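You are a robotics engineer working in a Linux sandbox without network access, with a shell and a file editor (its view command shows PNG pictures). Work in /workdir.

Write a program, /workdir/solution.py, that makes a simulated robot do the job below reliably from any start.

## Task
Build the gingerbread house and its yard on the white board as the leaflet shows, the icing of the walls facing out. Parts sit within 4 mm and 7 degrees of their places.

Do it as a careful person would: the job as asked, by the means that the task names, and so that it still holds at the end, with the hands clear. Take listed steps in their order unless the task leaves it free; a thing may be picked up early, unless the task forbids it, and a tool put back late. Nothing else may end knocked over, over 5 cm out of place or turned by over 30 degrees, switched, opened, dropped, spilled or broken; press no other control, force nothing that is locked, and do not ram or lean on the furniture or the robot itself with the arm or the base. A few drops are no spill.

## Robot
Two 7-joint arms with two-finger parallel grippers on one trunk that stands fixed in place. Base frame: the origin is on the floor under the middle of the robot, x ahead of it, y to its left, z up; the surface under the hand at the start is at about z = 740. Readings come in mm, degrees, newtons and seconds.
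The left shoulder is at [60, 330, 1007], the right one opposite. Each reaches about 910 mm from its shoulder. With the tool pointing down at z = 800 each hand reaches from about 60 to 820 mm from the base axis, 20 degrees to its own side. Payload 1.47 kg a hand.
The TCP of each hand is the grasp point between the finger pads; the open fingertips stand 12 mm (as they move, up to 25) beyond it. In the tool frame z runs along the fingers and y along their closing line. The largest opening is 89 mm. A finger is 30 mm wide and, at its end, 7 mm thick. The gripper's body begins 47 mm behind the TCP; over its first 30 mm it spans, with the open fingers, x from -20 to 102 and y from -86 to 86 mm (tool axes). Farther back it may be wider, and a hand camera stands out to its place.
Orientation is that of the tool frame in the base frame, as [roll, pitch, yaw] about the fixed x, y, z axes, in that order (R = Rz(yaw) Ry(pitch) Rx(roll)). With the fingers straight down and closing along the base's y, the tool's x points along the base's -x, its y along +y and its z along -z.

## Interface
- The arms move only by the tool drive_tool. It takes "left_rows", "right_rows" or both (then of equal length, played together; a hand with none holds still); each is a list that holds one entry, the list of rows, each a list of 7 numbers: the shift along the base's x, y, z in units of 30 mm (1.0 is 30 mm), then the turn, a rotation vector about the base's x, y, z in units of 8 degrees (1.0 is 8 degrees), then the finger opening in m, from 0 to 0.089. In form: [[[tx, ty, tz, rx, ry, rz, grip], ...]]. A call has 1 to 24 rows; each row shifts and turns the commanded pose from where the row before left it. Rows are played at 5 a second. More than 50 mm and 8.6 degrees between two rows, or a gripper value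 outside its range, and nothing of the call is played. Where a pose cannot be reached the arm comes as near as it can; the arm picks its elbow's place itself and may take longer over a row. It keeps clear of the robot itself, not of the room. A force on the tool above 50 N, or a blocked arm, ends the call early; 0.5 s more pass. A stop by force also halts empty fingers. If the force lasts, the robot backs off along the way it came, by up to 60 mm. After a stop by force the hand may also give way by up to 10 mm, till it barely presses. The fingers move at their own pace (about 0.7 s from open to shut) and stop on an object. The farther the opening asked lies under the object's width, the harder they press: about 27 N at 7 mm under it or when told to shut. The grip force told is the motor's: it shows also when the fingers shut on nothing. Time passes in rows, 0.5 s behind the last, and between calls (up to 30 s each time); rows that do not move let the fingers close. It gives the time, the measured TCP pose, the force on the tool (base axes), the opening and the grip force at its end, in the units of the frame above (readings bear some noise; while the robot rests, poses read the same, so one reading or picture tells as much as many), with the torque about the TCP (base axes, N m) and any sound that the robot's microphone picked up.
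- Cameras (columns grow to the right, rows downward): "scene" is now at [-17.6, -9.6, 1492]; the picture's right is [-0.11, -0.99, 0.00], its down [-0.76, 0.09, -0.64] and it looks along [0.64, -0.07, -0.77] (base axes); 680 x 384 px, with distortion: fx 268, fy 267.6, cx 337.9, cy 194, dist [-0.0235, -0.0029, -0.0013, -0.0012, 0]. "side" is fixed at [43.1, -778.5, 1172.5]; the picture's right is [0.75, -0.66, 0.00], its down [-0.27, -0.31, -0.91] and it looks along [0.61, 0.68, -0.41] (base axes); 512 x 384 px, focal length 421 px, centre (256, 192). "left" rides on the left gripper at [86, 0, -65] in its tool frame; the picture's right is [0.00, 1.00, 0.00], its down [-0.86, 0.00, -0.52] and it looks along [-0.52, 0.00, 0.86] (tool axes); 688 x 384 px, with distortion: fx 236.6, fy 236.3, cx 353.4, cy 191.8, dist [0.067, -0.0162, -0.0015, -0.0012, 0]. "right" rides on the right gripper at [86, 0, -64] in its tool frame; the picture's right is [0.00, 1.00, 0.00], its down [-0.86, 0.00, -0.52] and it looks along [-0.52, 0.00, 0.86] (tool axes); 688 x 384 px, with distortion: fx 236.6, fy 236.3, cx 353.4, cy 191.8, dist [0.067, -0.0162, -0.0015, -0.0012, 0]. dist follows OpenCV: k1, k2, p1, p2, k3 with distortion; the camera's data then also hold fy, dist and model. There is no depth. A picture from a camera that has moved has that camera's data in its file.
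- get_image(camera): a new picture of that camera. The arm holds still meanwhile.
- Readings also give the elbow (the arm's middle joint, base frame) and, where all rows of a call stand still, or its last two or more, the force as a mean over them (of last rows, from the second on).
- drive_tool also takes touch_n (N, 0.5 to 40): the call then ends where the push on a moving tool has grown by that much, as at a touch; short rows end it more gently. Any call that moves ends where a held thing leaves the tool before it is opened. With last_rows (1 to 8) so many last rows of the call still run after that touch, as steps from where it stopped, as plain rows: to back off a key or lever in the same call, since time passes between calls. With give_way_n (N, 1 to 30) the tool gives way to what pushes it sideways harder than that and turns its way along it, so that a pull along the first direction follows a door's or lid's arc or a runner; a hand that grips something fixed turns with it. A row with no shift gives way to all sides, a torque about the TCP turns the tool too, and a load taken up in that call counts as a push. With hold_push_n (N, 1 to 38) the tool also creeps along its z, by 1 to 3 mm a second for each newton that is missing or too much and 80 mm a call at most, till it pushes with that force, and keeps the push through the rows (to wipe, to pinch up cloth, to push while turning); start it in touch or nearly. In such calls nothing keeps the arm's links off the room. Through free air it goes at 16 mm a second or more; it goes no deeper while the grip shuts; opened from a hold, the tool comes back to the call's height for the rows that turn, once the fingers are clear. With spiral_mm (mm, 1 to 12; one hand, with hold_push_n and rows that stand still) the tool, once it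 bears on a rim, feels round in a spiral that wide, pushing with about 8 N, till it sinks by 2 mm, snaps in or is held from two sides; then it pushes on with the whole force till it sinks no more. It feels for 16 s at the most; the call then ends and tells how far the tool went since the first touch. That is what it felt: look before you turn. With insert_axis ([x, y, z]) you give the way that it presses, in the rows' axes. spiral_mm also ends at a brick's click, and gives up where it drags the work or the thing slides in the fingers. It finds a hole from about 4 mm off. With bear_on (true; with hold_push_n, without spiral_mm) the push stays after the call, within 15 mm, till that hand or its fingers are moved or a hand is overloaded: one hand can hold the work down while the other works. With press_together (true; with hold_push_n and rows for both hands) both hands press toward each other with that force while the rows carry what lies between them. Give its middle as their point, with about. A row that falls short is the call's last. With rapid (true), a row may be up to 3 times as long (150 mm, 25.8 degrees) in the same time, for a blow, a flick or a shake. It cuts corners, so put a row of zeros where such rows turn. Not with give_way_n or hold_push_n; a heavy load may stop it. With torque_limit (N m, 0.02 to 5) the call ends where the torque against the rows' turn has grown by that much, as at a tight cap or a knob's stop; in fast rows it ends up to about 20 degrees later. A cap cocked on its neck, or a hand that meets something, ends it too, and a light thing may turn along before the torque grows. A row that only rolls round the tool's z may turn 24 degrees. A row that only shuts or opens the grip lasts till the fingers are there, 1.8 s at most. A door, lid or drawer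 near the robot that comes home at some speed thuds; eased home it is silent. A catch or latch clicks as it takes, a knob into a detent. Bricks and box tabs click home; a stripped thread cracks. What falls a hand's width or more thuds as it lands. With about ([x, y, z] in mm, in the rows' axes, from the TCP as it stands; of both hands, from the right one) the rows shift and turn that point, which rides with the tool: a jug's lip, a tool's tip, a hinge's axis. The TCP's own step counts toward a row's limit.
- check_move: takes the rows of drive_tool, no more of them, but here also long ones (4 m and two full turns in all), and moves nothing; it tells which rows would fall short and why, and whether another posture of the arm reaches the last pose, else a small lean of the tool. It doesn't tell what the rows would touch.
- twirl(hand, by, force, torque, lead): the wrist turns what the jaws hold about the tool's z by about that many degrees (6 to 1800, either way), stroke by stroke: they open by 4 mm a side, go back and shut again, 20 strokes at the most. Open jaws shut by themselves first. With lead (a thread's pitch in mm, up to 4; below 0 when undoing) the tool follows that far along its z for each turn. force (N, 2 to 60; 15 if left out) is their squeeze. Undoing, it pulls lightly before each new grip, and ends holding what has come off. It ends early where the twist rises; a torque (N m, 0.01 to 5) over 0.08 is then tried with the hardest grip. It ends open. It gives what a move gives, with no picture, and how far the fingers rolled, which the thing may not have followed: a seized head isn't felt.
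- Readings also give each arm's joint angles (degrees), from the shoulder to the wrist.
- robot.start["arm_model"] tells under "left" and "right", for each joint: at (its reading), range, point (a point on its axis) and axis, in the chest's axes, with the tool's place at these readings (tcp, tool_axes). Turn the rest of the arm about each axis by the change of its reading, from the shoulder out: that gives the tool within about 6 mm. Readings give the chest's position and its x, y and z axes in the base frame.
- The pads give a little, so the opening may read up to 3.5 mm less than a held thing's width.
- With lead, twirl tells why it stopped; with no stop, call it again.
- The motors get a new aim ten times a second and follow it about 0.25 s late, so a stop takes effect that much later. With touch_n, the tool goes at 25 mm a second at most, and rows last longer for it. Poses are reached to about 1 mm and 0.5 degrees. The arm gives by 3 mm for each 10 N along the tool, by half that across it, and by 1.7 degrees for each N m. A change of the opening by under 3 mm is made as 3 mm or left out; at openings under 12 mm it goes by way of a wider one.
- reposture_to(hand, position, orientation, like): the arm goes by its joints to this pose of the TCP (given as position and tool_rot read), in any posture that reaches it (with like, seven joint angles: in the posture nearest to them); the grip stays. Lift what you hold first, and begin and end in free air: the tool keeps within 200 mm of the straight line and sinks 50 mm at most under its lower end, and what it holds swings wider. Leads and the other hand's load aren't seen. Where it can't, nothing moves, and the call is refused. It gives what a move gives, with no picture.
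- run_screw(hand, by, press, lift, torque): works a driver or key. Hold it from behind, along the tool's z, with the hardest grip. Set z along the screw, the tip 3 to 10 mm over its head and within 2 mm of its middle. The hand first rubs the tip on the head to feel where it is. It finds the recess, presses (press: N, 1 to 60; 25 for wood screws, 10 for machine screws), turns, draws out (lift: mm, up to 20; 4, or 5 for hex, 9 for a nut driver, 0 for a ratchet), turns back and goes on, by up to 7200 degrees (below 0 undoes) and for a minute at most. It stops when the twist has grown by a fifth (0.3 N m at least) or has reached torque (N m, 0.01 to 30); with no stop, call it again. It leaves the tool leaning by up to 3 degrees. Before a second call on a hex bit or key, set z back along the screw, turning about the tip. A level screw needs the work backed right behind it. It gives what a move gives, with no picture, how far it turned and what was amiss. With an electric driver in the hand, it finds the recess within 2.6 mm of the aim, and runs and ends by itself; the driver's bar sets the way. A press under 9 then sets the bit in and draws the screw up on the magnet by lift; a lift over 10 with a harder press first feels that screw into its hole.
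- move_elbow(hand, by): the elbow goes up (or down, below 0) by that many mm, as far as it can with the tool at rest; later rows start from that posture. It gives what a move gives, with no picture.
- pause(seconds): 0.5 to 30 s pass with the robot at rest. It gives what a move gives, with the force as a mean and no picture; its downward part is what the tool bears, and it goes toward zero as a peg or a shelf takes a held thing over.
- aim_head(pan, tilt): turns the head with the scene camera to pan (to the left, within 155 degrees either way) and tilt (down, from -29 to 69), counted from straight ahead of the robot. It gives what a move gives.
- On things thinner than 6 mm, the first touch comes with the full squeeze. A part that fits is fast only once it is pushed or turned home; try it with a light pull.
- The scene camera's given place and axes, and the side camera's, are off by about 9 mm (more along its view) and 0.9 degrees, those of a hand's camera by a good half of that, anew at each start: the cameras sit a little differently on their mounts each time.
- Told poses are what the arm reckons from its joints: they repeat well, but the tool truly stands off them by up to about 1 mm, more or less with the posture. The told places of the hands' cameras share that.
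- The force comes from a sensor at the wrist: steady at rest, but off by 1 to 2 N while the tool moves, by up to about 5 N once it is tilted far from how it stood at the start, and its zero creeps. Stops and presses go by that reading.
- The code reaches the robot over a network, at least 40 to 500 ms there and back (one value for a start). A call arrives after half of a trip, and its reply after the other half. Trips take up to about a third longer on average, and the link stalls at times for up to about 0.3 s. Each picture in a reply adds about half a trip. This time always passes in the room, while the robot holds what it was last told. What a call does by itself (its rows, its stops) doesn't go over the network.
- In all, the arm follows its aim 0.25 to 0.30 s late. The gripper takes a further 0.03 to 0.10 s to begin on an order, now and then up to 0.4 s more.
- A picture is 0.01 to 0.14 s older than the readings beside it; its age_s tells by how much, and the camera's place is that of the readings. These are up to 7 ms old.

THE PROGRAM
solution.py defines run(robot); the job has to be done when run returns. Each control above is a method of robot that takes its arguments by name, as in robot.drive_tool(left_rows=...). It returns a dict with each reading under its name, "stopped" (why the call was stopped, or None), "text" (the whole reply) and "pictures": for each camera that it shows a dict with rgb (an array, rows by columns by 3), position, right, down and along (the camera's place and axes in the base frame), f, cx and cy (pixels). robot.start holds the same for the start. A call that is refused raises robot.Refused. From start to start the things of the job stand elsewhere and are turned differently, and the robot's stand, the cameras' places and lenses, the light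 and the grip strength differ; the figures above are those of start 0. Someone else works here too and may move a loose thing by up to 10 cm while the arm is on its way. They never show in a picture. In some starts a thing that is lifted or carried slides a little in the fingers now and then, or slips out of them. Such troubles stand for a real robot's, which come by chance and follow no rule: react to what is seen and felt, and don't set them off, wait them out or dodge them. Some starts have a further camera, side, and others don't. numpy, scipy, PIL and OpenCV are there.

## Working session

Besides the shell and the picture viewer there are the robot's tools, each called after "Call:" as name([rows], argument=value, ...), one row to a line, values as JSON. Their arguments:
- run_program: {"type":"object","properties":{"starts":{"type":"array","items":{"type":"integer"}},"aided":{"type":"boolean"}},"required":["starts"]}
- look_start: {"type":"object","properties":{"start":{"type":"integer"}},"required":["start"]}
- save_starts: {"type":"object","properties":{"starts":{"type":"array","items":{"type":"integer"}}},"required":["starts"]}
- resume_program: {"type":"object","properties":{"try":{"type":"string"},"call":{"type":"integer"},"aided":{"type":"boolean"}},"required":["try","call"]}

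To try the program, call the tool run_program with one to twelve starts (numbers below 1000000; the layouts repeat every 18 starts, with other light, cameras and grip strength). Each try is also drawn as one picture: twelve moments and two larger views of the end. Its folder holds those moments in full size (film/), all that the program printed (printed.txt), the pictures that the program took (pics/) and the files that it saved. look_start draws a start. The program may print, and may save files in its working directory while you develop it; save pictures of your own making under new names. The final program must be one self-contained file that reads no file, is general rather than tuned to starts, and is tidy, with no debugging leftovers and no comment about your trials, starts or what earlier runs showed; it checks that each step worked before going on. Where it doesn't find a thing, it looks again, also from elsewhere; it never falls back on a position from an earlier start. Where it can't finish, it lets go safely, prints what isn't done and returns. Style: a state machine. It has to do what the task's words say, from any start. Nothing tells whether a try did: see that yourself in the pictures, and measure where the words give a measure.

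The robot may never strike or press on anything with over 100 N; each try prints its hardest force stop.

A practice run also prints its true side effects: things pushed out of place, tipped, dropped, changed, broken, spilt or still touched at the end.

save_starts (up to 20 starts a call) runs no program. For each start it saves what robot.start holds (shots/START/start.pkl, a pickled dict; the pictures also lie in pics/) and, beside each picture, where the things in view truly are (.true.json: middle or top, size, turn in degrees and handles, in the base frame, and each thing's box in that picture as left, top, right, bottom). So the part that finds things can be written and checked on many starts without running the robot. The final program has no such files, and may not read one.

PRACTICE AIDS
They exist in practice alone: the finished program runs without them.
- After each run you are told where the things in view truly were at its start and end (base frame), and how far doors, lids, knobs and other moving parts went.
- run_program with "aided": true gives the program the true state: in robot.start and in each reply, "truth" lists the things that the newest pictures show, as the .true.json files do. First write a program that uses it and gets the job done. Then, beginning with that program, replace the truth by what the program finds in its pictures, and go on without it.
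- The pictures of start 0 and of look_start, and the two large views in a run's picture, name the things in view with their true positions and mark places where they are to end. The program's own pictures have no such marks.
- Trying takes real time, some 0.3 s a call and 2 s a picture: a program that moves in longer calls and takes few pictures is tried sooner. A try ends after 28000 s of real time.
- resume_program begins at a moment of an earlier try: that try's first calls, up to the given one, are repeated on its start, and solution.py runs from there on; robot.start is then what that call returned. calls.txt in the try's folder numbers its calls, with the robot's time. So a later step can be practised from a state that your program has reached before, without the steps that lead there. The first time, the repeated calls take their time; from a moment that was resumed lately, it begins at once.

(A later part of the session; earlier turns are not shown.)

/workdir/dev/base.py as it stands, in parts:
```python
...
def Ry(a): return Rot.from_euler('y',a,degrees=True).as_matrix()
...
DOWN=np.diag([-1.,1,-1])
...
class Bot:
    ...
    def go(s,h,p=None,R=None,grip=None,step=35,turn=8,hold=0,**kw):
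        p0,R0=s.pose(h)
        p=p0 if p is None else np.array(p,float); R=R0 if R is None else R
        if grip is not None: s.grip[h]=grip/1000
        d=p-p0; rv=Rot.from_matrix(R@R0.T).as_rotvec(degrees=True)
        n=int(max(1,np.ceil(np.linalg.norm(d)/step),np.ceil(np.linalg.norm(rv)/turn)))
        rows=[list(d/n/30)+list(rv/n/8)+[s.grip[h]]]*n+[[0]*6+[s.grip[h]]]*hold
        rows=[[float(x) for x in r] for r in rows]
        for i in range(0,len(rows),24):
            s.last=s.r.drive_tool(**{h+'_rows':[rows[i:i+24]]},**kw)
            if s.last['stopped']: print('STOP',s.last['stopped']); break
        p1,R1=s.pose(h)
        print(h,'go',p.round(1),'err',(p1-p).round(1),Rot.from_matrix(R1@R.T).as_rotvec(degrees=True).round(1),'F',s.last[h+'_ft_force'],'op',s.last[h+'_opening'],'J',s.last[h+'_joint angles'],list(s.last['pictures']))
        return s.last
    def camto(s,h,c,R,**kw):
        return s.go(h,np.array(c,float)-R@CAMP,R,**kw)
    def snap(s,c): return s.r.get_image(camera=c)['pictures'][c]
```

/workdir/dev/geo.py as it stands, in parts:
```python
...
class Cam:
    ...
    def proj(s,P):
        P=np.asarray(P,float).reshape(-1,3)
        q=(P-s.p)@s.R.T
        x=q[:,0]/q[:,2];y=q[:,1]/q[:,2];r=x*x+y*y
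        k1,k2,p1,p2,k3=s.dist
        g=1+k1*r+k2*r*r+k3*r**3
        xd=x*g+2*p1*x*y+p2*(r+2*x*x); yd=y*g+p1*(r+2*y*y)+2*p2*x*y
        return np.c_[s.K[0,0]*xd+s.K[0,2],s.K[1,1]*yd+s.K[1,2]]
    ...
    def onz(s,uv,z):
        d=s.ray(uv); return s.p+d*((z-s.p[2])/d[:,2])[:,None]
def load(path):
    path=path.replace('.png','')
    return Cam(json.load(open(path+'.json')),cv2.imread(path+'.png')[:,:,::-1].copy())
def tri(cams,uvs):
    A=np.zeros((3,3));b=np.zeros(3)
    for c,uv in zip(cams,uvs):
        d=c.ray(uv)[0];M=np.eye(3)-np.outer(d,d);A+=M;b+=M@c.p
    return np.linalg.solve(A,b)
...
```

Call:
run_program(starts=[2], aided=true)

```text
start 2: the program ran to its end; ended at 34 s after 36 calls; force stops 0; side effects: none; picture: runs/003_start2/film.png
truly, at the start (base frame, mm): snow board middle [590.0, 12.0, 749.0], turned -86.0 degrees; window gable middle [706.0, 417.0, 802.0], turned -105.0 degrees; door gable middle [673.0, 297.0, 802.0], turned -105.0 degrees; gingerbread wall middle [659.0, 430.0, 783.0], turned -105.0 degrees; gingerbread roof middle [552.0, 452.0, 758.0], turned -103.0 degrees; tree lower half middle [615.0, -245.0, 781.0], turned -90.0 degrees; tree upper half middle [660.0, -245.0, 783.0], turned -90.0 degrees; biscuit fence middle [570.0, -245.0, 769.0], turned -90.0 degrees; candy cane middle [646.0, -177.0, 782.0], turned 0.0 degrees; gingerbread wall middle [627.0, 310.0, 783.0], turned -105.0 degrees; gingerbread roof middle [505.0, 344.0, 758.0], turned -105.0 degrees; tree lower half middle [615.0, -325.0, 781.0], turned -90.0 degrees; tree upper half middle [660.0, -325.0, 783.0], turned -90.0 degrees; biscuit fence middle [570.0, -325.0, 769.0], turned -90.0 degrees; candy cane middle [646.0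, -393.0, 782.0], turned 0.0 degrees; biscuit chimney middle [740.0, -340.0, 762.0], turned 153.0 degrees
truly, at the end (base frame, mm): snow board middle [590.0, 12.0, 749.0], turned -86.0 degrees; window gable middle [706.0, 417.0, 802.0], turned -105.0 degrees; door gable middle [673.0, 297.0, 802.0], turned -105.0 degrees; gingerbread wall middle [659.0, 430.0, 783.0], turned -105.0 degrees; gingerbread roof middle [552.0, 452.0, 758.0], turned -103.0 degrees; tree lower half middle [615.0, -245.0, 781.0], turned -90.0 degrees; tree upper half middle [660.0, -245.0, 783.0], turned -90.0 degrees; biscuit fence middle [570.0, -245.0, 769.0], turned -90.0 degrees; candy cane middle [646.0, -177.0, 782.0], turned 0.0 degrees; gingerbread wall middle [627.0, 310.0, 783.0], turned -105.0 degrees; gingerbread roof middle [505.0, 344.0, 758.0], turned -105.0 degrees; tree lower half middle [615.0, -325.0, 781.0], turned -90.0 degrees; tree upper half middle [660.0, -325.0, 783.0], turned -90.0 degrees; biscuit fence middle [570.0, -325.0, 769.0], turned -90.0 degrees; candy cane middle [646.0, -393.0, 782.0], turned 0.0 degrees; biscuit chimney middle [740.0, -340.0, 762.0], turned 153.0 degrees
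 [-45.7  -0.5 -74.1] [-0.1  0.  -0. ] F [-0.3, 0.4, 0.3] op 88.7 J [175.5, -79.5, -98.1, 38.6, -92.7, 71.0, -144.1] []
right go [ 943.8 -130.  1056.9] err [ -97.6   -1.4 -155.7] [-0.1 -0.2 -0. ] F [-0.1, 0.5, 0.2] op 88.7 J [175.5, -82.7, -87.9, 38.2, -102.5, 74.6, -144.8] []
right go [ 943.8  -30.  1056.9] err [ -97.7  -99.8 -154. ] [-0.2 -0.1 -0.1] F [-0.2, 0.4, -0.1] op 88.7 J [176.3, -82.5, -88.0, 37.1, -102.4, 74.8, -145.2] []
right go [890.8 -30.  971.9] err [-44.9 -98.7 -67.7] [ 0.4 -0.6 -0. ] F [0.1, -0.1, 0.0] op 88.7 J [175.0, -82.5, -87.9, 39.2, -102.4, 74.3, -144.1] []
right go [837.8 -30.  886.9] err [  6.8 -94.6  16.3] [ 0.3 -0.6 -0.2] F [-0.4, 0.0, 0.1] op 88.7 J [175.4, -82.5, -88.1, 39.3, -102.5, 74.3, -143.6] []
right go [ 560. -330. 1080.] err [ 0.3  1.9 -0.5] [ 0.  -0.3  0.6] F [0.1, 0.3, 0.1] op 88.7 J [122.7, -67.0, -61.9, 87.9, -65.5, 116.3, -138.3] []
left go [837.8 180.  886.9] err [-0.1  0.1 -0.2] [0.  0.2 0. ] F [0.3, 1.7, 0.4] op 88.7 J [17.8, 54.9, -10.5, 58.3, 3.7, 41.2, -168.5] []
left go [890.8 180.  971.9] err [-27.4   0.2 -41.6] [-0.  -0.1 -0. ] F [0.4, 1.3, 0.0] op 88.7 J [13.5, 72.4, -9.4, 18.9, 3.6, 62.3, -168.2] []
left go [ 943.8  180.  1056.9] err [ -80.2    0.  -124.6] [-0.  -0.1 -0. ] F [0.1, 1.5, 0.4] op 88.7 J [13.7, 70.8, -9.3, 21.6, 3.4, 61.2, -168.2] []
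left go [ 943.8   75.  1056.9] err [ -80.2  105.2 -123.3] [-0.  -0.2 -0. ] F [0.3, 1.4, 0.4] op 88.7 J [13.7, 70.6, -9.3, 21.8, 3.4, 61.2, -168.2] []
left go [890.8  75.  971.9] err [-27.6 103.  -37.8] [-0.  -0.2 -0. ] F [0.0, 1.3, 0.3] op 88.7 J [14.0, 70.1, -9.2, 22.7, 3.2, 60.8, -168.0] []
left go [837.8  75.  886.9] err [-0.6 -0.6 -0.2] [ 0.1 -0.1  0. ] F [0.3, 1.2, 0.5] op 88.7 J [22.9, 69.3, -8.9, 31.7, -1.8, 53.9, -157.6] []
left go [ 560.  330. 1080.] err [0.6 1.8 0.1] [-0.3 -0.1  0.2] F [0.1, 0.4, -0.3] op 88.7 J [-52.5, 7.5, 56.3, 93.1, -6.0, 82.6, -175.5] []
taken
left go [630.2  60.  880. ] err [-14.   50.3  38.6] [ 0.  -5.9  0.1] F [-0.3, -1.4, -0.9] op 88.7 J [11.6, 69.1, 40.5, 19.2, -26.2, 118.6, -152.4] []
left go [630.2  12.  830. ] err [-14.5  95.4  86.1] [-0.  -5.9 -0.4] F [-0.4, -1.6, -0.8] op 88.7 J [11.7, 69.0, 40.5, 19.9, -26.2, 118.1, -152.6] []
left go [600.2 380.  900. ] err [0.3 0.2 0.2] [-0.5  0.   0.2] F [-0.3, -2.1, -1.0] op 88.7 J [-27.8, 57.7, 50.4, 54.4, -34.1, 113.0, -167.6] []
right go [ 640.2 -285.   900. ] err [-6.5 -3.  14.2] [-0.  -2.3 -0.3] F [-0.2, 0.3, 0.0] op 88.7 J [172.7, -75.0, -94.2, 20.2, -72.3, 130.3, -162.3] []
```

```bash
cd /workdir/runs/003_start2; ls . pics; cat calls.txt | head -50; head -c 2500 printed.txt
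```

```text
.:
calls.txt
film
film.png
pics
printed.txt
solution.py

pics:
000_left.json
000_left.png
000_right.json
000_right.png
000_scene.json
000_scene.png
000_side.json
000_side.png
004_right.json
004_right.png
006_right.json
006_right.png
008_right.json
008_right.png
010_right.json
010_right.png
012_right.json
012_right.png
014_right.json
014_right.png
018_left.json
018_left.png
020_left.json
020_left.png
023_left.json
023_left.png
025_left.json
025_left.png
027_left.json
027_left.png
029_left.json
029_left.png
032_scene.json
032_scene.png
034_left.json
034_left.png
036_left.json
036_left.png
039_left.json
039_left.png
041_right.json
041_right.png
1 1.6 s drive_tool
2 5.1 s drive_tool
3 5.2 s get_image
4 6.2 s drive_tool
5 6.3 s get_image
6 7.1 s drive_tool
7 7.2 s get_image
8 8.1 s drive_tool
9 8.1 s get_image
10 9.0 s drive_tool
11 9.1 s get_image
12 9.9 s drive_tool
13 10.0 s get_image
14 13.1 s drive_tool
15 16.6 s drive_tool
16 16.7 s get_image
17 17.9 s drive_tool
18 17.9 s get_image
19 18.8 s drive_tool
20 18.9 s get_image
21 19.7 s drive_tool
22 19.8 s get_image
23 20.6 s drive_tool
24 20.7 s get_image
25 22.3 s drive_tool
26 22.4 s get_image
27 25.8 s drive_tool
28 25.9 s get_image
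29 28.6 s drive_tool
30 28.7 s get_image
31 29.6 s drive_tool
32 29.7 s get_image
33 32.0 s drive_tool
34 32.1 s get_image
35 34.2 s drive_tool
36 34.4 s get_image
left go [ 430.  330. 1050.] err [-0.5 -0.6  0.1] [-0.1 -0.  -0. ] F [0.1, -0.1, -0.2] op 88.7 J [31.0, -24.1, -25.3, 124.3, -10.3, 77.8, -170.1] []
time: 1.6
left_position: [429.5, 329.4, 1050.1]
left_tool_rot: [180.0, 0.1, -179.9]
left_ft_force: [0.1, -0.1, -0.2]
left_wrist_torque: [0.02, -0.01, 0.0]
left_opening: 88.7
left_gripper_force: 0.0
left_joint angles: [31.0, -24.1, -25.3, 124.3, -10.3, 77.8, -170.1]
left_elbow: [5.9, 389.0, 1294.0]
right_position: [402.6, -228.5, 1078.0]
right_tool_rot: [-180.0, 0.0, -180.0]
right_ft_force: [-0.1, 0.0, -0.2]
right_wrist_torque: [0.0, -0.02, 0.0]
right_opening: 88.7
right_gripper_force: 0.1
right_joint angles: [77.6, -36.8, -43.7, 120.3, -24.5, 88.3, -139.1]
right_elbow: [64.0, -479.9, 1263.9]
left joints allow a turn about the tool's z of: [60.0, -360.0]
chest position: [0.0, 0.0, 1007.1]
chest axes: [[1.0, 0.0, 0.0], [0.0, 1.0, 0.0], [0.0, 0.0, 1.0]]
head pan, tilt: [0.9, 51.0]
right go [ 837.8 -130.   886.9] err [ 0.6 -0.6  0.1] [ 0.2  0.2 -0.1] F [-0.1, 0.0, 0.0] op 88.7 J [175.5, -69.6, -125.1, 45.9, -66.7, 59.4, -142.5] []
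right go [ 890.8 -130.   971.9] err [-45.7  -0.5 -74.1] [-0.1  0.  -0. ] F [-0.3, 0.4, 0.3] op 88.7 J [175.5, -79.5, -98.1, 38.6, -92.7, 71.0, -144.1] []
right go [ 943.8 -130.  1056.9] err [ -97.6   -1.4 -155.7] [-0.1 -0.2 -0. ] F [-0.1, 0.5, 0.2] op 88.7 J [175.5, -82.7, -87.9, 38.2, -102.5, 74.6, -144.8] []
right go [ 943.8  -30.  1056.9] err [ -97.7  -99.8 -154. ] [-0.2 -0.1 -0.1] F [-0.2, 0.4, -0.1] op 88.7 J [176.3, -82.5, -88.0, 37.1, -102.4, 74.8, -145.2] []
right go [890.8 -30.  971.9] err [-44.9 -98.7 -67.7] [ 0.4 -0.6 -0. ] F [0.1, -0.1, 0.0] op 88.7 J [175.0, -82.5, -87.9, 39.2, -102.4, 74.3, -144.1] []
right go [837.8 -30.  886.9] err [  6.8 -94.6  16.3] [ 0.3 -0.6 -0.2] F [-0.4, 0.0, 0.1] op 88.7 J [175.4, -82.5, -88.1, 39.3, -102.5, 74.3, -143.6] []
right go [ 560. -330. 1080.] err [ 0.3  1.9 -0.5] [ 0.  -0.3  0.6] F [0.1, 0.3, 0.1] op 88.7 J [122.7, -67.0, -61.9, 87.9, -65.5, 116.3, -138.3] []
left go [837.8 180.  886.9] err [-0.1  0.1 -0.2] [0.  0.2 0. ] F [0.3, 1.7, 0.4] op 88.7 J [17.8, 54.9, -10.5, 58.3, 3.7, 41.2, -168.5] []
left go [890.8 180.  971.9] err [-27.4   0.2 -41.6] [-0.  -0.1 -0. ] F [0.4, 1.3, 0.0] op 88.7 J [13.5, 72.4, -9.4, 18.9, 3.6, 62.3, -168.2] []
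left go [ 943.8  180.  1056.9] err [ -80.2    0.  -124.6] [-0.  -0.1 -0. ] F [0.1, 1.5, 0.4] op 88.7 J [13.7, 70.8, -9.3, 21.6, 3.4, 61.2, -168.2] []
left go [ 943.8   75.  1056.9] err [ -80.2  105.2 -123.
```

View /workdir/runs/003_start2/film.png

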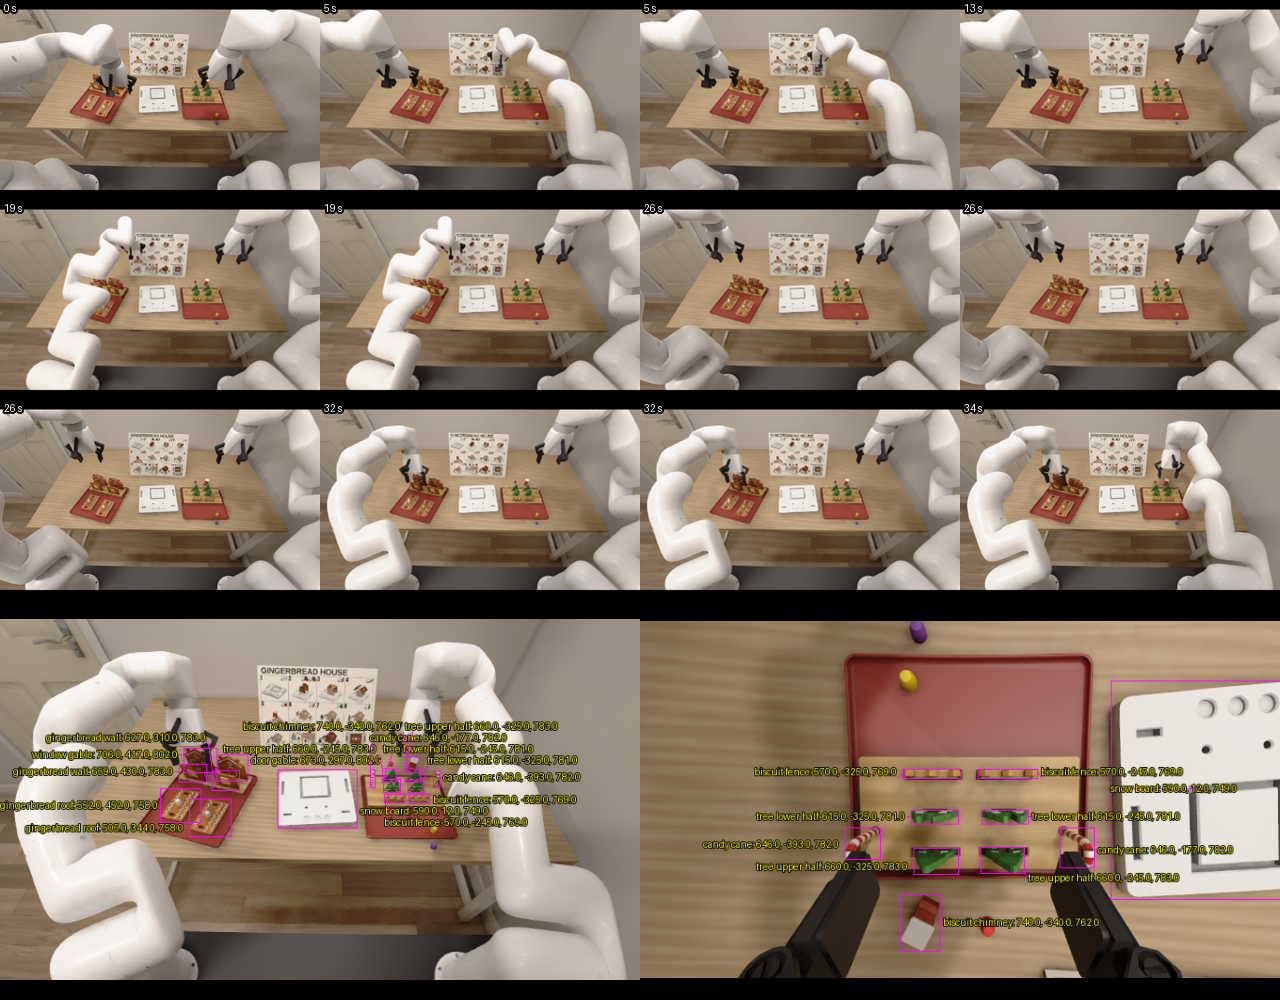

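```bash
cd /workdir/dev; python3 -c "
from geo import *
ims=[]
for n in ['004_right','012_right','018_left','029_left']:
    a=load('../runs/003_start2/pics/'+n)
    ims.append(a.rgb[::-1,::-1,::-1])
cv2.imwrite('../pics/t.png',np.vstack([np.hstack(ims[:2]),np.hstack(ims[2:])]))
"
```

```text
(no output)
```

View /workdir/pics/t.png

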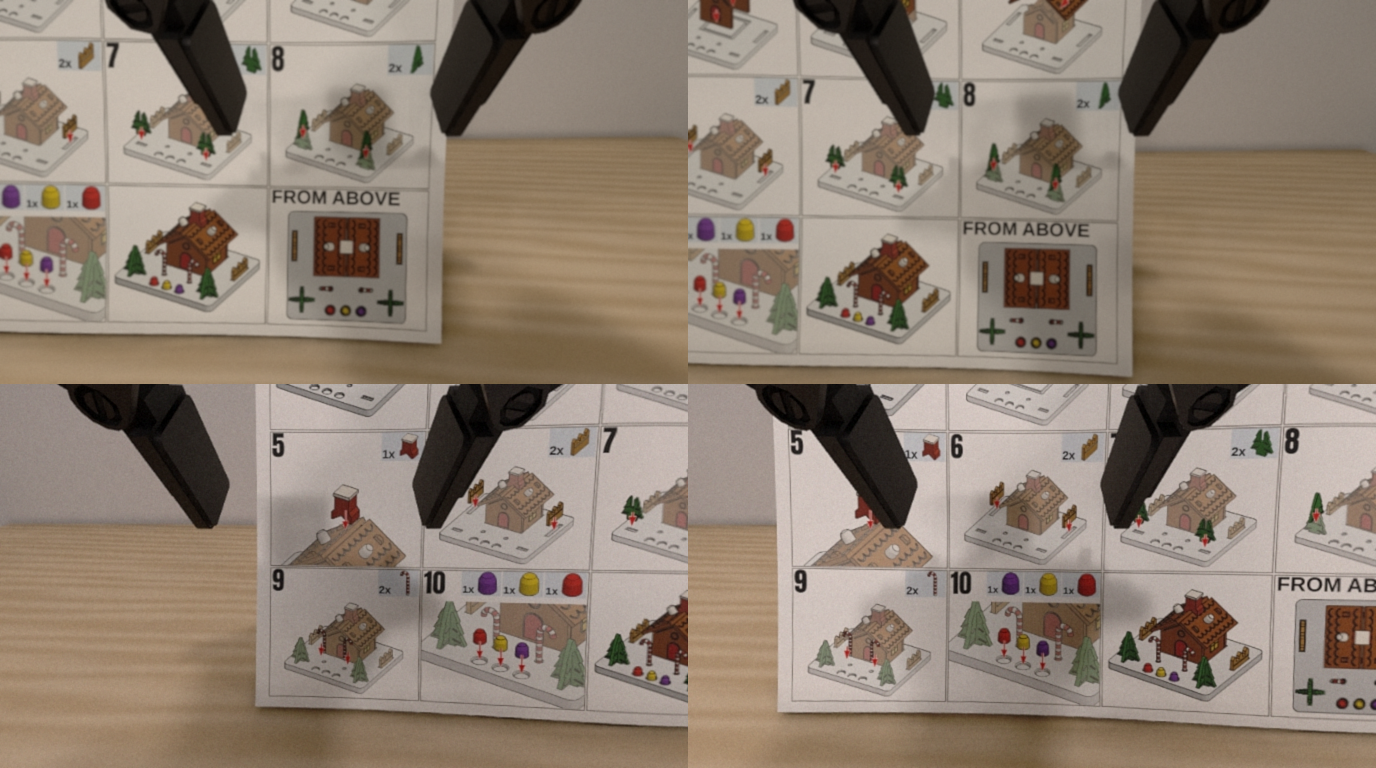

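```bash
cd /workdir/dev; cat > t1.py <<'EOF'
from geo import *
ims=[]
for s in range(18):
    a=load(f'../shots/{s}/pics/000_scene')
    t=[t for f in ('scene','side','left') for t in json.load(open(f'../shots/{s}/pics/000_{f}.true.json'))['things'] if t['name']=='snow board'][0]
    c=np.array(t['centre'])
    uv=a.proj(c+[270,0,40])[0].astype(int)
    im=a.rgb[max(0,uv[1]-35):,uv[0]-80:uv[0]+80][:60,:,::-1]
    im=cv2.resize(im,(480,180),interpolation=cv2.INTER_CUBIC)
    cv2.putText(im,str(s),(5,20),0,.7,(0,0,255),2)
    ims.append(im)
cv2.imwrite('../pics/t.png',np.vstack([np.hstack(ims[i*3:i*3+3]) for i in range(6)]))
EOF
python3 t1.py
```

```text
(no output)
```

View /workdir/pics/t.png

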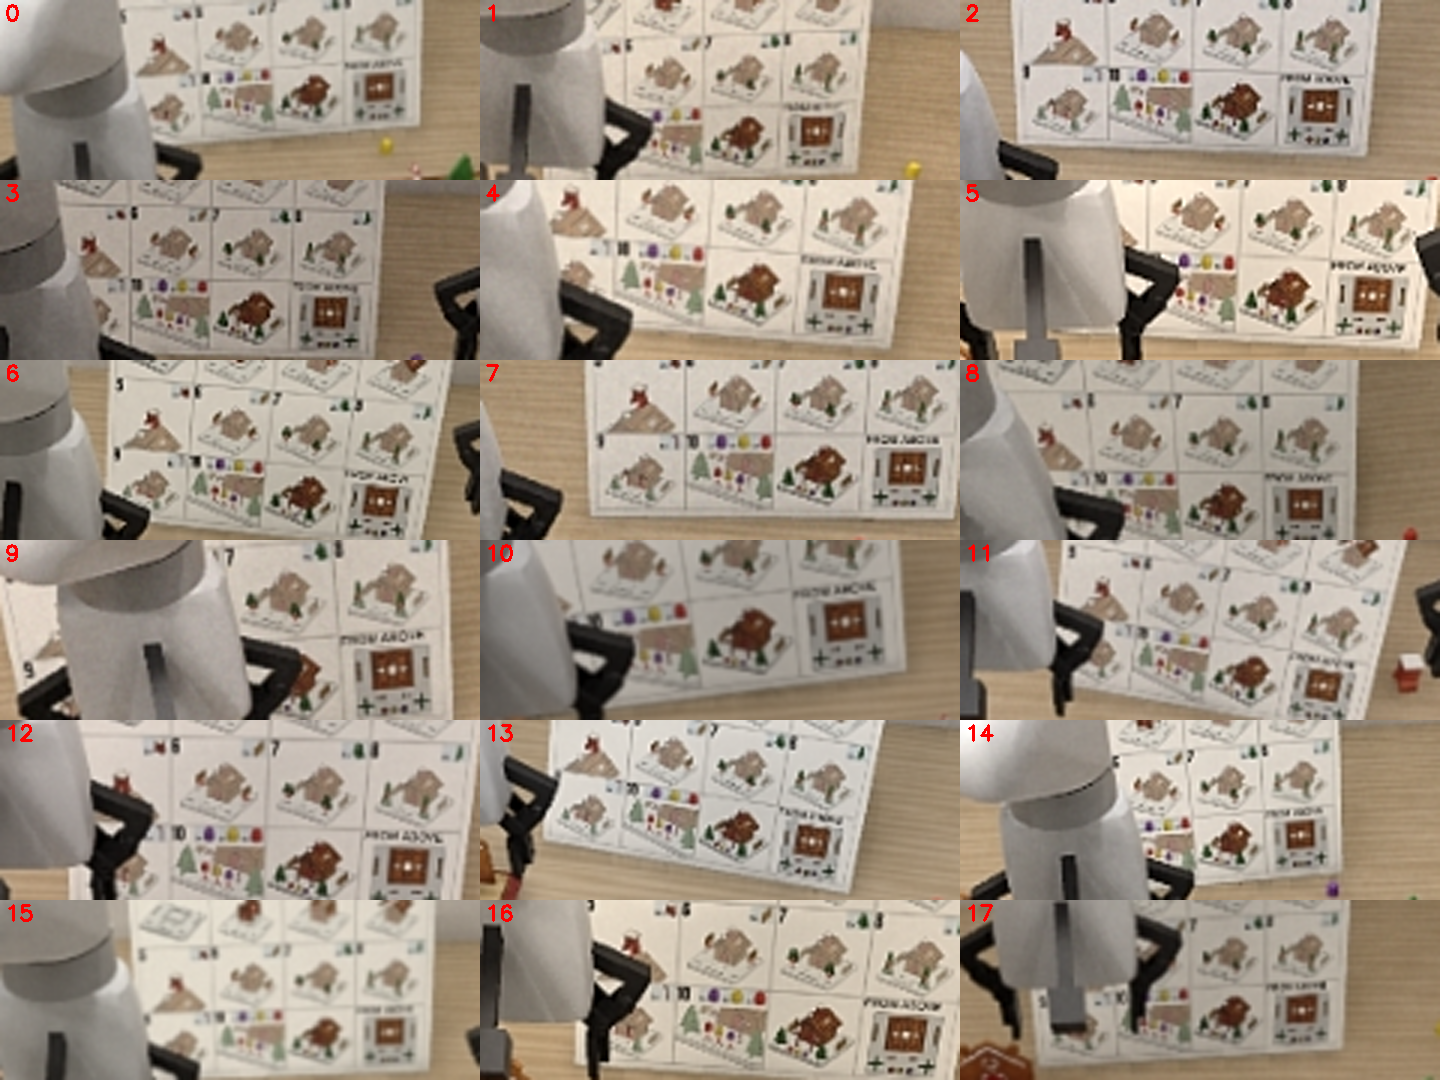

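```bash
cd /workdir/dev; python3 -c "
from geo import *
for s in (9,10,16):
  a=load(f'../shots/{s}/pics/000_scene')
  cv2.imwrite(f'../pics/t{s}.png',cv2.resize(a.rgb[:,:,::-1],None,fx=2,fy=2,interpolation=cv2.INTER_CUBIC))
  print(pickle.load(open(f'../shots/{s}/start.pkl','rb'))['text'])
"
```

```text
time: 0.0
left_position: [462.9, -19.9, 985.9]
left_tool_rot: [-180.0, 0.0, 179.9]
left_ft_force: [0.0, 0.0, 0.0]
left_wrist_torque: [0.0, 0.0, 0.0]
left_opening: 89.0
left_gripper_force: 0.0
left_joint angles: [30.3, 11.8, 11.9, 99.6, -2.5, 68.9, -137.3]
left_elbow: [149.2, 264.9, 1282.9]
right_position: [432.3, -503.3, 1004.2]
right_tool_rot: [179.9, 0.0, -179.9]
right_ft_force: [0.0, 0.0, 0.0]
right_wrist_torque: [0.0, 0.0, 0.0]
right_opening: 89.0
right_gripper_force: 0.1
right_joint angles: [-72.0, -17.4, 42.1, 123.7, 12.3, 69.9, 144.4]
right_elbow: [77.9, -271.0, 1298.1]
chest position: [-0.0, -0.0, 1007.2]
chest axes: [[1.0, 0.0004, 0.0], [-0.0004, 1.0, 0.0], [0.0, 0.0, 1.0]]
head pan, tilt: [-14.2, 55.1]
time: 0.0
left_position: [451.1, 102.9, 1001.6]
left_tool_rot: [-179.9, 0.0, 179.9]
left_ft_force: [0.0, 0.0, 0.0]
left_wrist_torque: [0.0, 0.0, 0.0]
left_opening: 88.8
left_gripper_force: 0.0
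left_joint angles: [27.2, -4.5, 2.8, 116.3, 0.3, 68.2, -150.2]
left_elbow: [85.0, 313.9, 1303.1]
right_position: [488.9, -378.7, 1018.3]
right_tool_rot: [180.0, 0.0, 180.0]
right_ft_force: [0.0, 0.0, 0.0]
right_wrist_torque: [0.0, 0.0, 0.0]
right_opening: 88.8
right_gripper_force: 0.2
right_joint angles: [-65.7, -15.8, 53.3, 117.8, 13.3, 72.3, 162.4]
right_elbow: [78.1, -266.9, 1297.0]
chest position: [0.1, 0.1, 1007.0]
chest axes: [[1.0, 0.0, 0.0], [0.0, 1.0, 0.0], [0.0, 0.0, 1.0]]
head pan, tilt: [-10.3, 52.6]
time: 0.0
left_position: [446.6, 121.6, 1046.2]
left_tool_rot: [180.0, 0.0, -179.9]
left_ft_force: [0.0, 0.0, 0.0]
left_wrist_torque: [0.0, 0.0, 0.0]
left_opening: 88.7
left_gripper_force: 0.0
left_joint angles: [41.0, -8.0, -11.9, 112.4, -1.7, 75.4, -150.2]
left_elbow: [74.9, 331.1, 1303.9]
right_position: [436.3, -237.3, 1064.5]
right_tool_rot: [179.9, 0.2, 179.9]
right_ft_force: [0.0, 0.0, 0.0]
right_wrist_torque: [0.0, 0.0, 0.0]
right_opening: 88.7
right_gripper_force: 0.1
right_joint angles: [92.3, -42.3, -55.3, 116.9, -33.7, 90.3, -134.8]
right_elbow: [110.0, -502.8, 1244.0]
chest position: [0.1, 0.0, 1007.2]
chest axes: [[1.0, 0.0004, 0.0], [-0.0004, 1.0, 0.0], [0.0, 0.0, 1.0]]
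head pan, tilt: [3.5, 52.7]
```

View /workdir/pics/t9.png

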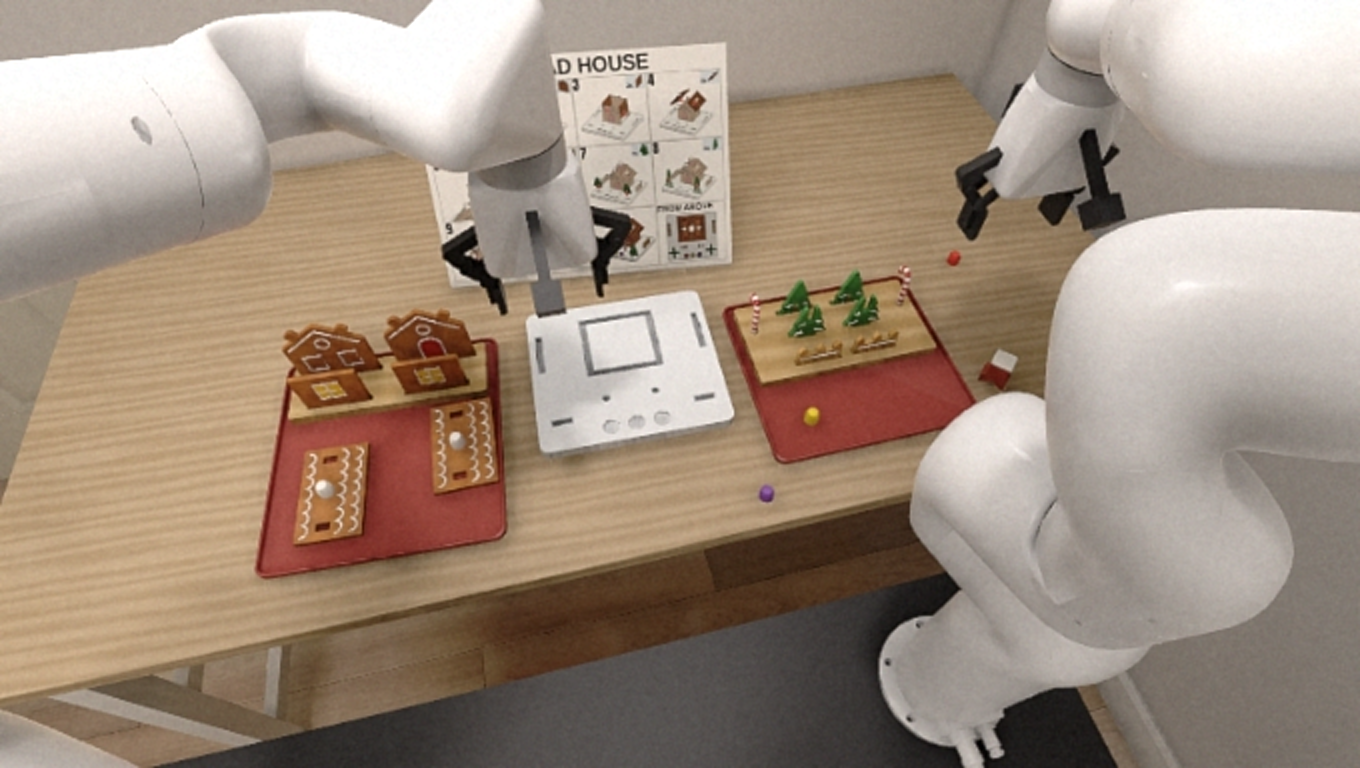

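```bash
cd /workdir/dev; python3 -c "
from geo import *
a=load(f'../shots/9/pics/000_scene')
print(a.onz([(225,143),(366,132)],742), a.onz([(477,129),(383,246.5)],750),a.onz([(406,208)],755))
a=load('../shots/2/pics/000_scene');b=load('../shots/2/pics/000_side')
print(tri([a,b],[(240+167/5,30+96/5),(128/2,178/2)]),tri([a,b],[(240+808/5,30+115/5),(374/2,126/2)]),tri([a,b],[(240+188/5,30+545/5),(272/2,445/2)]))
"
cat base.py > ../solution.py; sed -i "s/,list(s.last\['pictures'\])//" ../solution.py base.py; cat >> ../solution.py <<'EOF'
def run(robot):
    b=Bot(robot)
    b.go('left',[430,300,1050])
    n=np.array([-.85,0,.53]);up=np.array([.53,0,.85])
    for h,ys in(('right',(-220,-110)),('left',(110,0))):
        for y in ys:
            x0=745+(y+50)*0.03
            for v,tilt,d in ((50,-27,135),(140,-35,135),(235,-55,160)):
                R=Ry(tilt)@DOWN
                ax=R@np.array([-.52,0,.86])
                c=np.array([x0,y,745])+up*(v+10)-ax*d
                b.camto(h,c,R); b.snap(h)
            b.go(h,[640,y,1000],Ry(-27)@DOWN)
        b.go(h,[450,330 if h=='left' else -330,1030],DOWN)
    R=Ry(31)@DOWN
    b.camto('left',[500,-60,960],R); b.snap('left')
    b.camto('left',[470,-30,900],Ry(20)@DOWN); b.snap('left')
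    b.go('left',[450,250,1000],DOWN)
    b.camto('right',[500,-110,960],R); b.snap('right')
    b.camto('right',[470,-150,900],Ry(20)@DOWN); b.snap('right')
    b.go('right',[450,-330,1000],DOWN)
EOF
```

```text
[[ 739.39766795  135.27416269  742.        ]
 [ 680.33559742 -286.0370288   742.        ]] [[ 602.63202972 -617.57120612  750.        ]
 [ 296.87080775 -211.57097434  750.        ]] [[ 383.26085367 -301.59968934  755.        ]]
[ 969.65161147  226.56010081 1011.13649528] [ 956.33008001 -190.7099023  1008.95471738] [824.14900369 232.61973836 752.90727277]
```

```bash
cd /workdir; sed -i 's/x0=745+(y+50)\*0.03/x0=705+(y+75)*0.14/; s/((50,-27,135),(140,-35,135),(235,-55,160))/((45,-27,150),(135,-35,150),(230,-45,165))/; s/n=np.array(\[-.85,0,.53\]);up=np.array(\[.53,0,.85\])/up=np.array([.48,0,.877])/; s/(-220,-110)/(-230,-120)/; s/(110,0)/(80,-20)/' solution.py; tail -22 solution.py
```

```text
    def snap(s,c): return s.r.get_image(camera=c)['pictures'][c]
def run(robot):
    b=Bot(robot)
    b.go('left',[430,300,1050])
    up=np.array([.48,0,.877])
    for h,ys in(('right',(-230,-120)),('left',(80,-20))):
        for y in ys:
            x0=705+(y+75)*0.14
            for v,tilt,d in ((45,-27,150),(135,-35,150),(230,-45,165)):
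                R=Ry(tilt)@DOWN
                ax=R@np.array([-.52,0,.86])
                c=np.array([x0,y,745])+up*(v+10)-ax*d
                b.camto(h,c,R); b.snap(h)
            b.go(h,[640,y,1000],Ry(-27)@DOWN)
        b.go(h,[450,330 if h=='left' else -330,1030],DOWN)
    R=Ry(31)@DOWN
    b.camto('left',[500,-60,960],R); b.snap('left')
    b.camto('left',[470,-30,900],Ry(20)@DOWN); b.snap('left')
    b.go('left',[450,250,1000],DOWN)
    b.camto('right',[500,-110,960],R); b.snap('right')
    b.camto('right',[470,-150,900],Ry(20)@DOWN); b.snap('right')
    b.go('right',[450,-330,1000],DOWN)
```

Call:
run_program(starts=[9], aided=true)

```text
start 9: the program ran to its end; ended at 59 s after 41 calls; force stops 0; side effects: none; picture: runs/004_start9/film.png
truly, at the start (base frame, mm): snow board middle [522.0, -93.0, 749.0], turned -92.0 degrees; window gable middle [598.0, 273.0, 802.0], turned -93.0 degrees; door gable middle [592.0, 149.0, 802.0], turned -93.0 degrees; gingerbread wall middle [550.0, 276.0, 783.0], turned -93.0 degrees; gingerbread roof middle [425.0, 283.0, 758.0], turned -93.0 degrees; tree lower half middle [515.0, -345.0, 781.0], turned -90.0 degrees; tree upper half middle [560.0, -345.0, 783.0], turned -90.0 degrees; biscuit fence middle [470.0, -345.0, 769.0], turned -90.0 degrees; candy cane middle [546.0, -277.0, 782.0], turned 0.0 degrees; gingerbread wall middle [544.0, 152.0, 783.0], turned -93.0 degrees; gingerbread roof middle [455.0, 126.0, 758.0], turned -90.0 degrees; tree lower half middle [515.0, -425.0, 781.0], turned -90.0 degrees; tree upper half middle [560.0, -425.0, 783.0], turned -90.0 degrees; biscuit fence middle [470.0, -425.0, 769.0], turned -90.0 degrees; candy cane middle [546.0, -493.0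, 782.0], turned 0.0 degrees; biscuit chimney middle [393.0, -570.0, 762.0], turned 43.0 degrees
truly, at the end (base frame, mm): snow board middle [480.0, -65.0, 749.0], turned -94.0 degrees; window gable middle [598.0, 273.0, 802.0], turned -93.0 degrees; door gable middle [592.0, 149.0, 802.0], turned -93.0 degrees; gingerbread wall middle [550.0, 276.0, 783.0], turned -93.0 degrees; gingerbread roof middle [425.0, 283.0, 758.0], turned -93.0 degrees; tree lower half middle [515.0, -345.0, 781.0], turned -90.0 degrees; tree upper half middle [560.0, -345.0, 783.0], turned -90.0 degrees; biscuit fence middle [470.0, -345.0, 769.0], turned -90.0 degrees; candy cane middle [546.0, -277.0, 782.0], turned 0.0 degrees; gingerbread wall middle [544.0, 152.0, 783.0], turned -93.0 degrees; gingerbread roof middle [455.0, 126.0, 758.0], turned -90.0 degrees; tree lower half middle [515.0, -425.0, 781.0], turned -90.0 degrees; tree upper half middle [560.0, -425.0, 783.0], turned -90.0 degrees; biscuit fence middle [470.0, -425.0, 769.0], turned -90.0 degrees; candy cane middle [546.0, -493.0, 782.0], turned 0.0 degrees; biscuit chimney middle [393.0, -570.0, 762.0], turned 43.0 degrees
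-0.1  0.1] F [0.1, 0.3, -0.1] op 89.0 J [-106.8, -59.8, 100.8, 89.3, 72.0, 37.1, 162.1]
right go [ 640. -120. 1000.] err [-0.5  0.1 -0.7] [-0.2 -0.2  0.2] F [0.3, 0.4, 0.0] op 89.0 J [-89.3, -51.3, 90.0, 104.1, 57.9, 54.6, 167.1]
right go [ 450. -330. 1030.] err [-0.8  0.7  0.1] [-0.2  0.2  0. ] F [-0.1, 0.3, 0.2] op 89.0 J [-76.5, -41.2, 57.7, 121.7, 33.8, 84.6, 149.7]
left go [731.2  80.  853.9] err [ 0.4 -0.3  0. ] [0.1 0.  0. ] F [0.3, -0.1, 0.1] op 89.0 J [25.5, 40.1, -4.5, 88.4, -16.0, 27.5, -144.6]
left go [766.1  80.  929.2] err [-0.8  0.2 -0.1] [-0.  -0.2  0. ] F [0.1, -0.2, 0.1] op 89.0 J [28.0, 37.7, -8.8, 84.1, -16.8, 26.6, -144.5]
left go [ 787.7   80.  1010. ] err [0.  0.3 0.3] [0. 0. 0.] F [-0.1, 0.2, 0.1] op 89.0 J [30.0, 34.6, -12.4, 81.4, -21.9, 23.9, -140.7]
left go [ 640.   80. 1000.] err [ 0.1 -0.2 -0.7] [-0.4 -0.1 -0.1] F [0.3, -0.1, -0.1] op 89.0 J [30.5, 13.9, -4.8, 103.4, -16.1, 39.0, -143.6]
left go [717.2 -20.  853.9] err [0.3 0.1 0.5] [ 0.2  0.1 -0.1] F [0.0, -0.1, 0.0] op 89.0 J [34.9, 46.8, -6.1, 76.1, -16.4, 35.1, -137.0]
left go [752.1 -20.  929.2] err [-0.7 -0.5 -0.8] [-0.   0.2  0.1] F [0.4, -0.4, 0.0] op 89.0 J [35.4, 45.3, -8.3, 70.4, -19.6, 35.9, -135.7]
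left go [ 773.7  -20.  1010. ] err [0.1 0.8 0.2] [-0.1 -0.1  0.1] F [0.0, 0.1, 0.2] op 89.0 J [38.7, 42.3, -14.4, 68.3, -23.0, 32.7, -133.2]
left go [ 640.  -20. 1000.] err [ 1.1 -0.1 -0.5] [ 0.2 -0.  -0.1] F [-0.2, -0.4, 0.3] op 89.0 J [40.3, 24.5, -6.6, 87.7, -17.2, 46.7, -135.8]
left go [ 450.  330. 1030.] err [ 0.2  0.5 -0.3] [-0.   0.  -0.1] F [0.5, -0.3, 0.0] op 89.0 J [24.8, -18.6, -21.6, 124.0, -7.0, 73.5, -173.8]
left go [540.2 -60.  860. ] err [-4.5 11.3  4. ] [-0.  -0.9  0. ] F [-0.2, 0.0, -0.2] op 89.0 J [32.5, 68.5, -3.2, 27.1, 18.9, 110.1, -146.9]
left go [528.6 -30.  809.5] err [-0.7 -0.2  0.2] [ 0.1  0.2 -0. ] F [0.1, -0.2, -0.1] op 89.0 J [37.9, 47.9, -7.0, 71.7, 16.0, 78.6, -153.3]
left go [ 450.  250. 1000.] err [-0.2  0.3 -1.1] [-0.2  0.1  0.2] F [0.0, -0.1, 0.3] op 89.0 J [31.8, -15.7, -18.4, 127.0, -5.0, 68.0, -164.0]
right go [ 540.2 -110.   860. ] err [-0.1 -0.3 -0.3] [-0.3 -0.1 -0.2] F [-0.1, 0.2, 0.3] op 89.0 J [-125.1, -61.6, 114.9, 69.3, 51.5, 110.5, 175.4]
right go [ 528.6 -150.   809.5] err [-0.2  0.4  1. ] [ 0.3 -0.1 -0.2] F [-0.1, 0.6, 0.4] op 89.0 J [-111.2, -59.7, 108.9, 94.8, 54.5, 90.6, 165.2]
right go [ 450. -330. 1000.] err [-0.2 -0.1 -0.5] [-0.1 -0.   0.1] F [-0.3, 0.5, 0.3] op 89.0 J [-81.6, -47.8, 61.5, 125.3, 40.8, 84.2, 144.3]
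```

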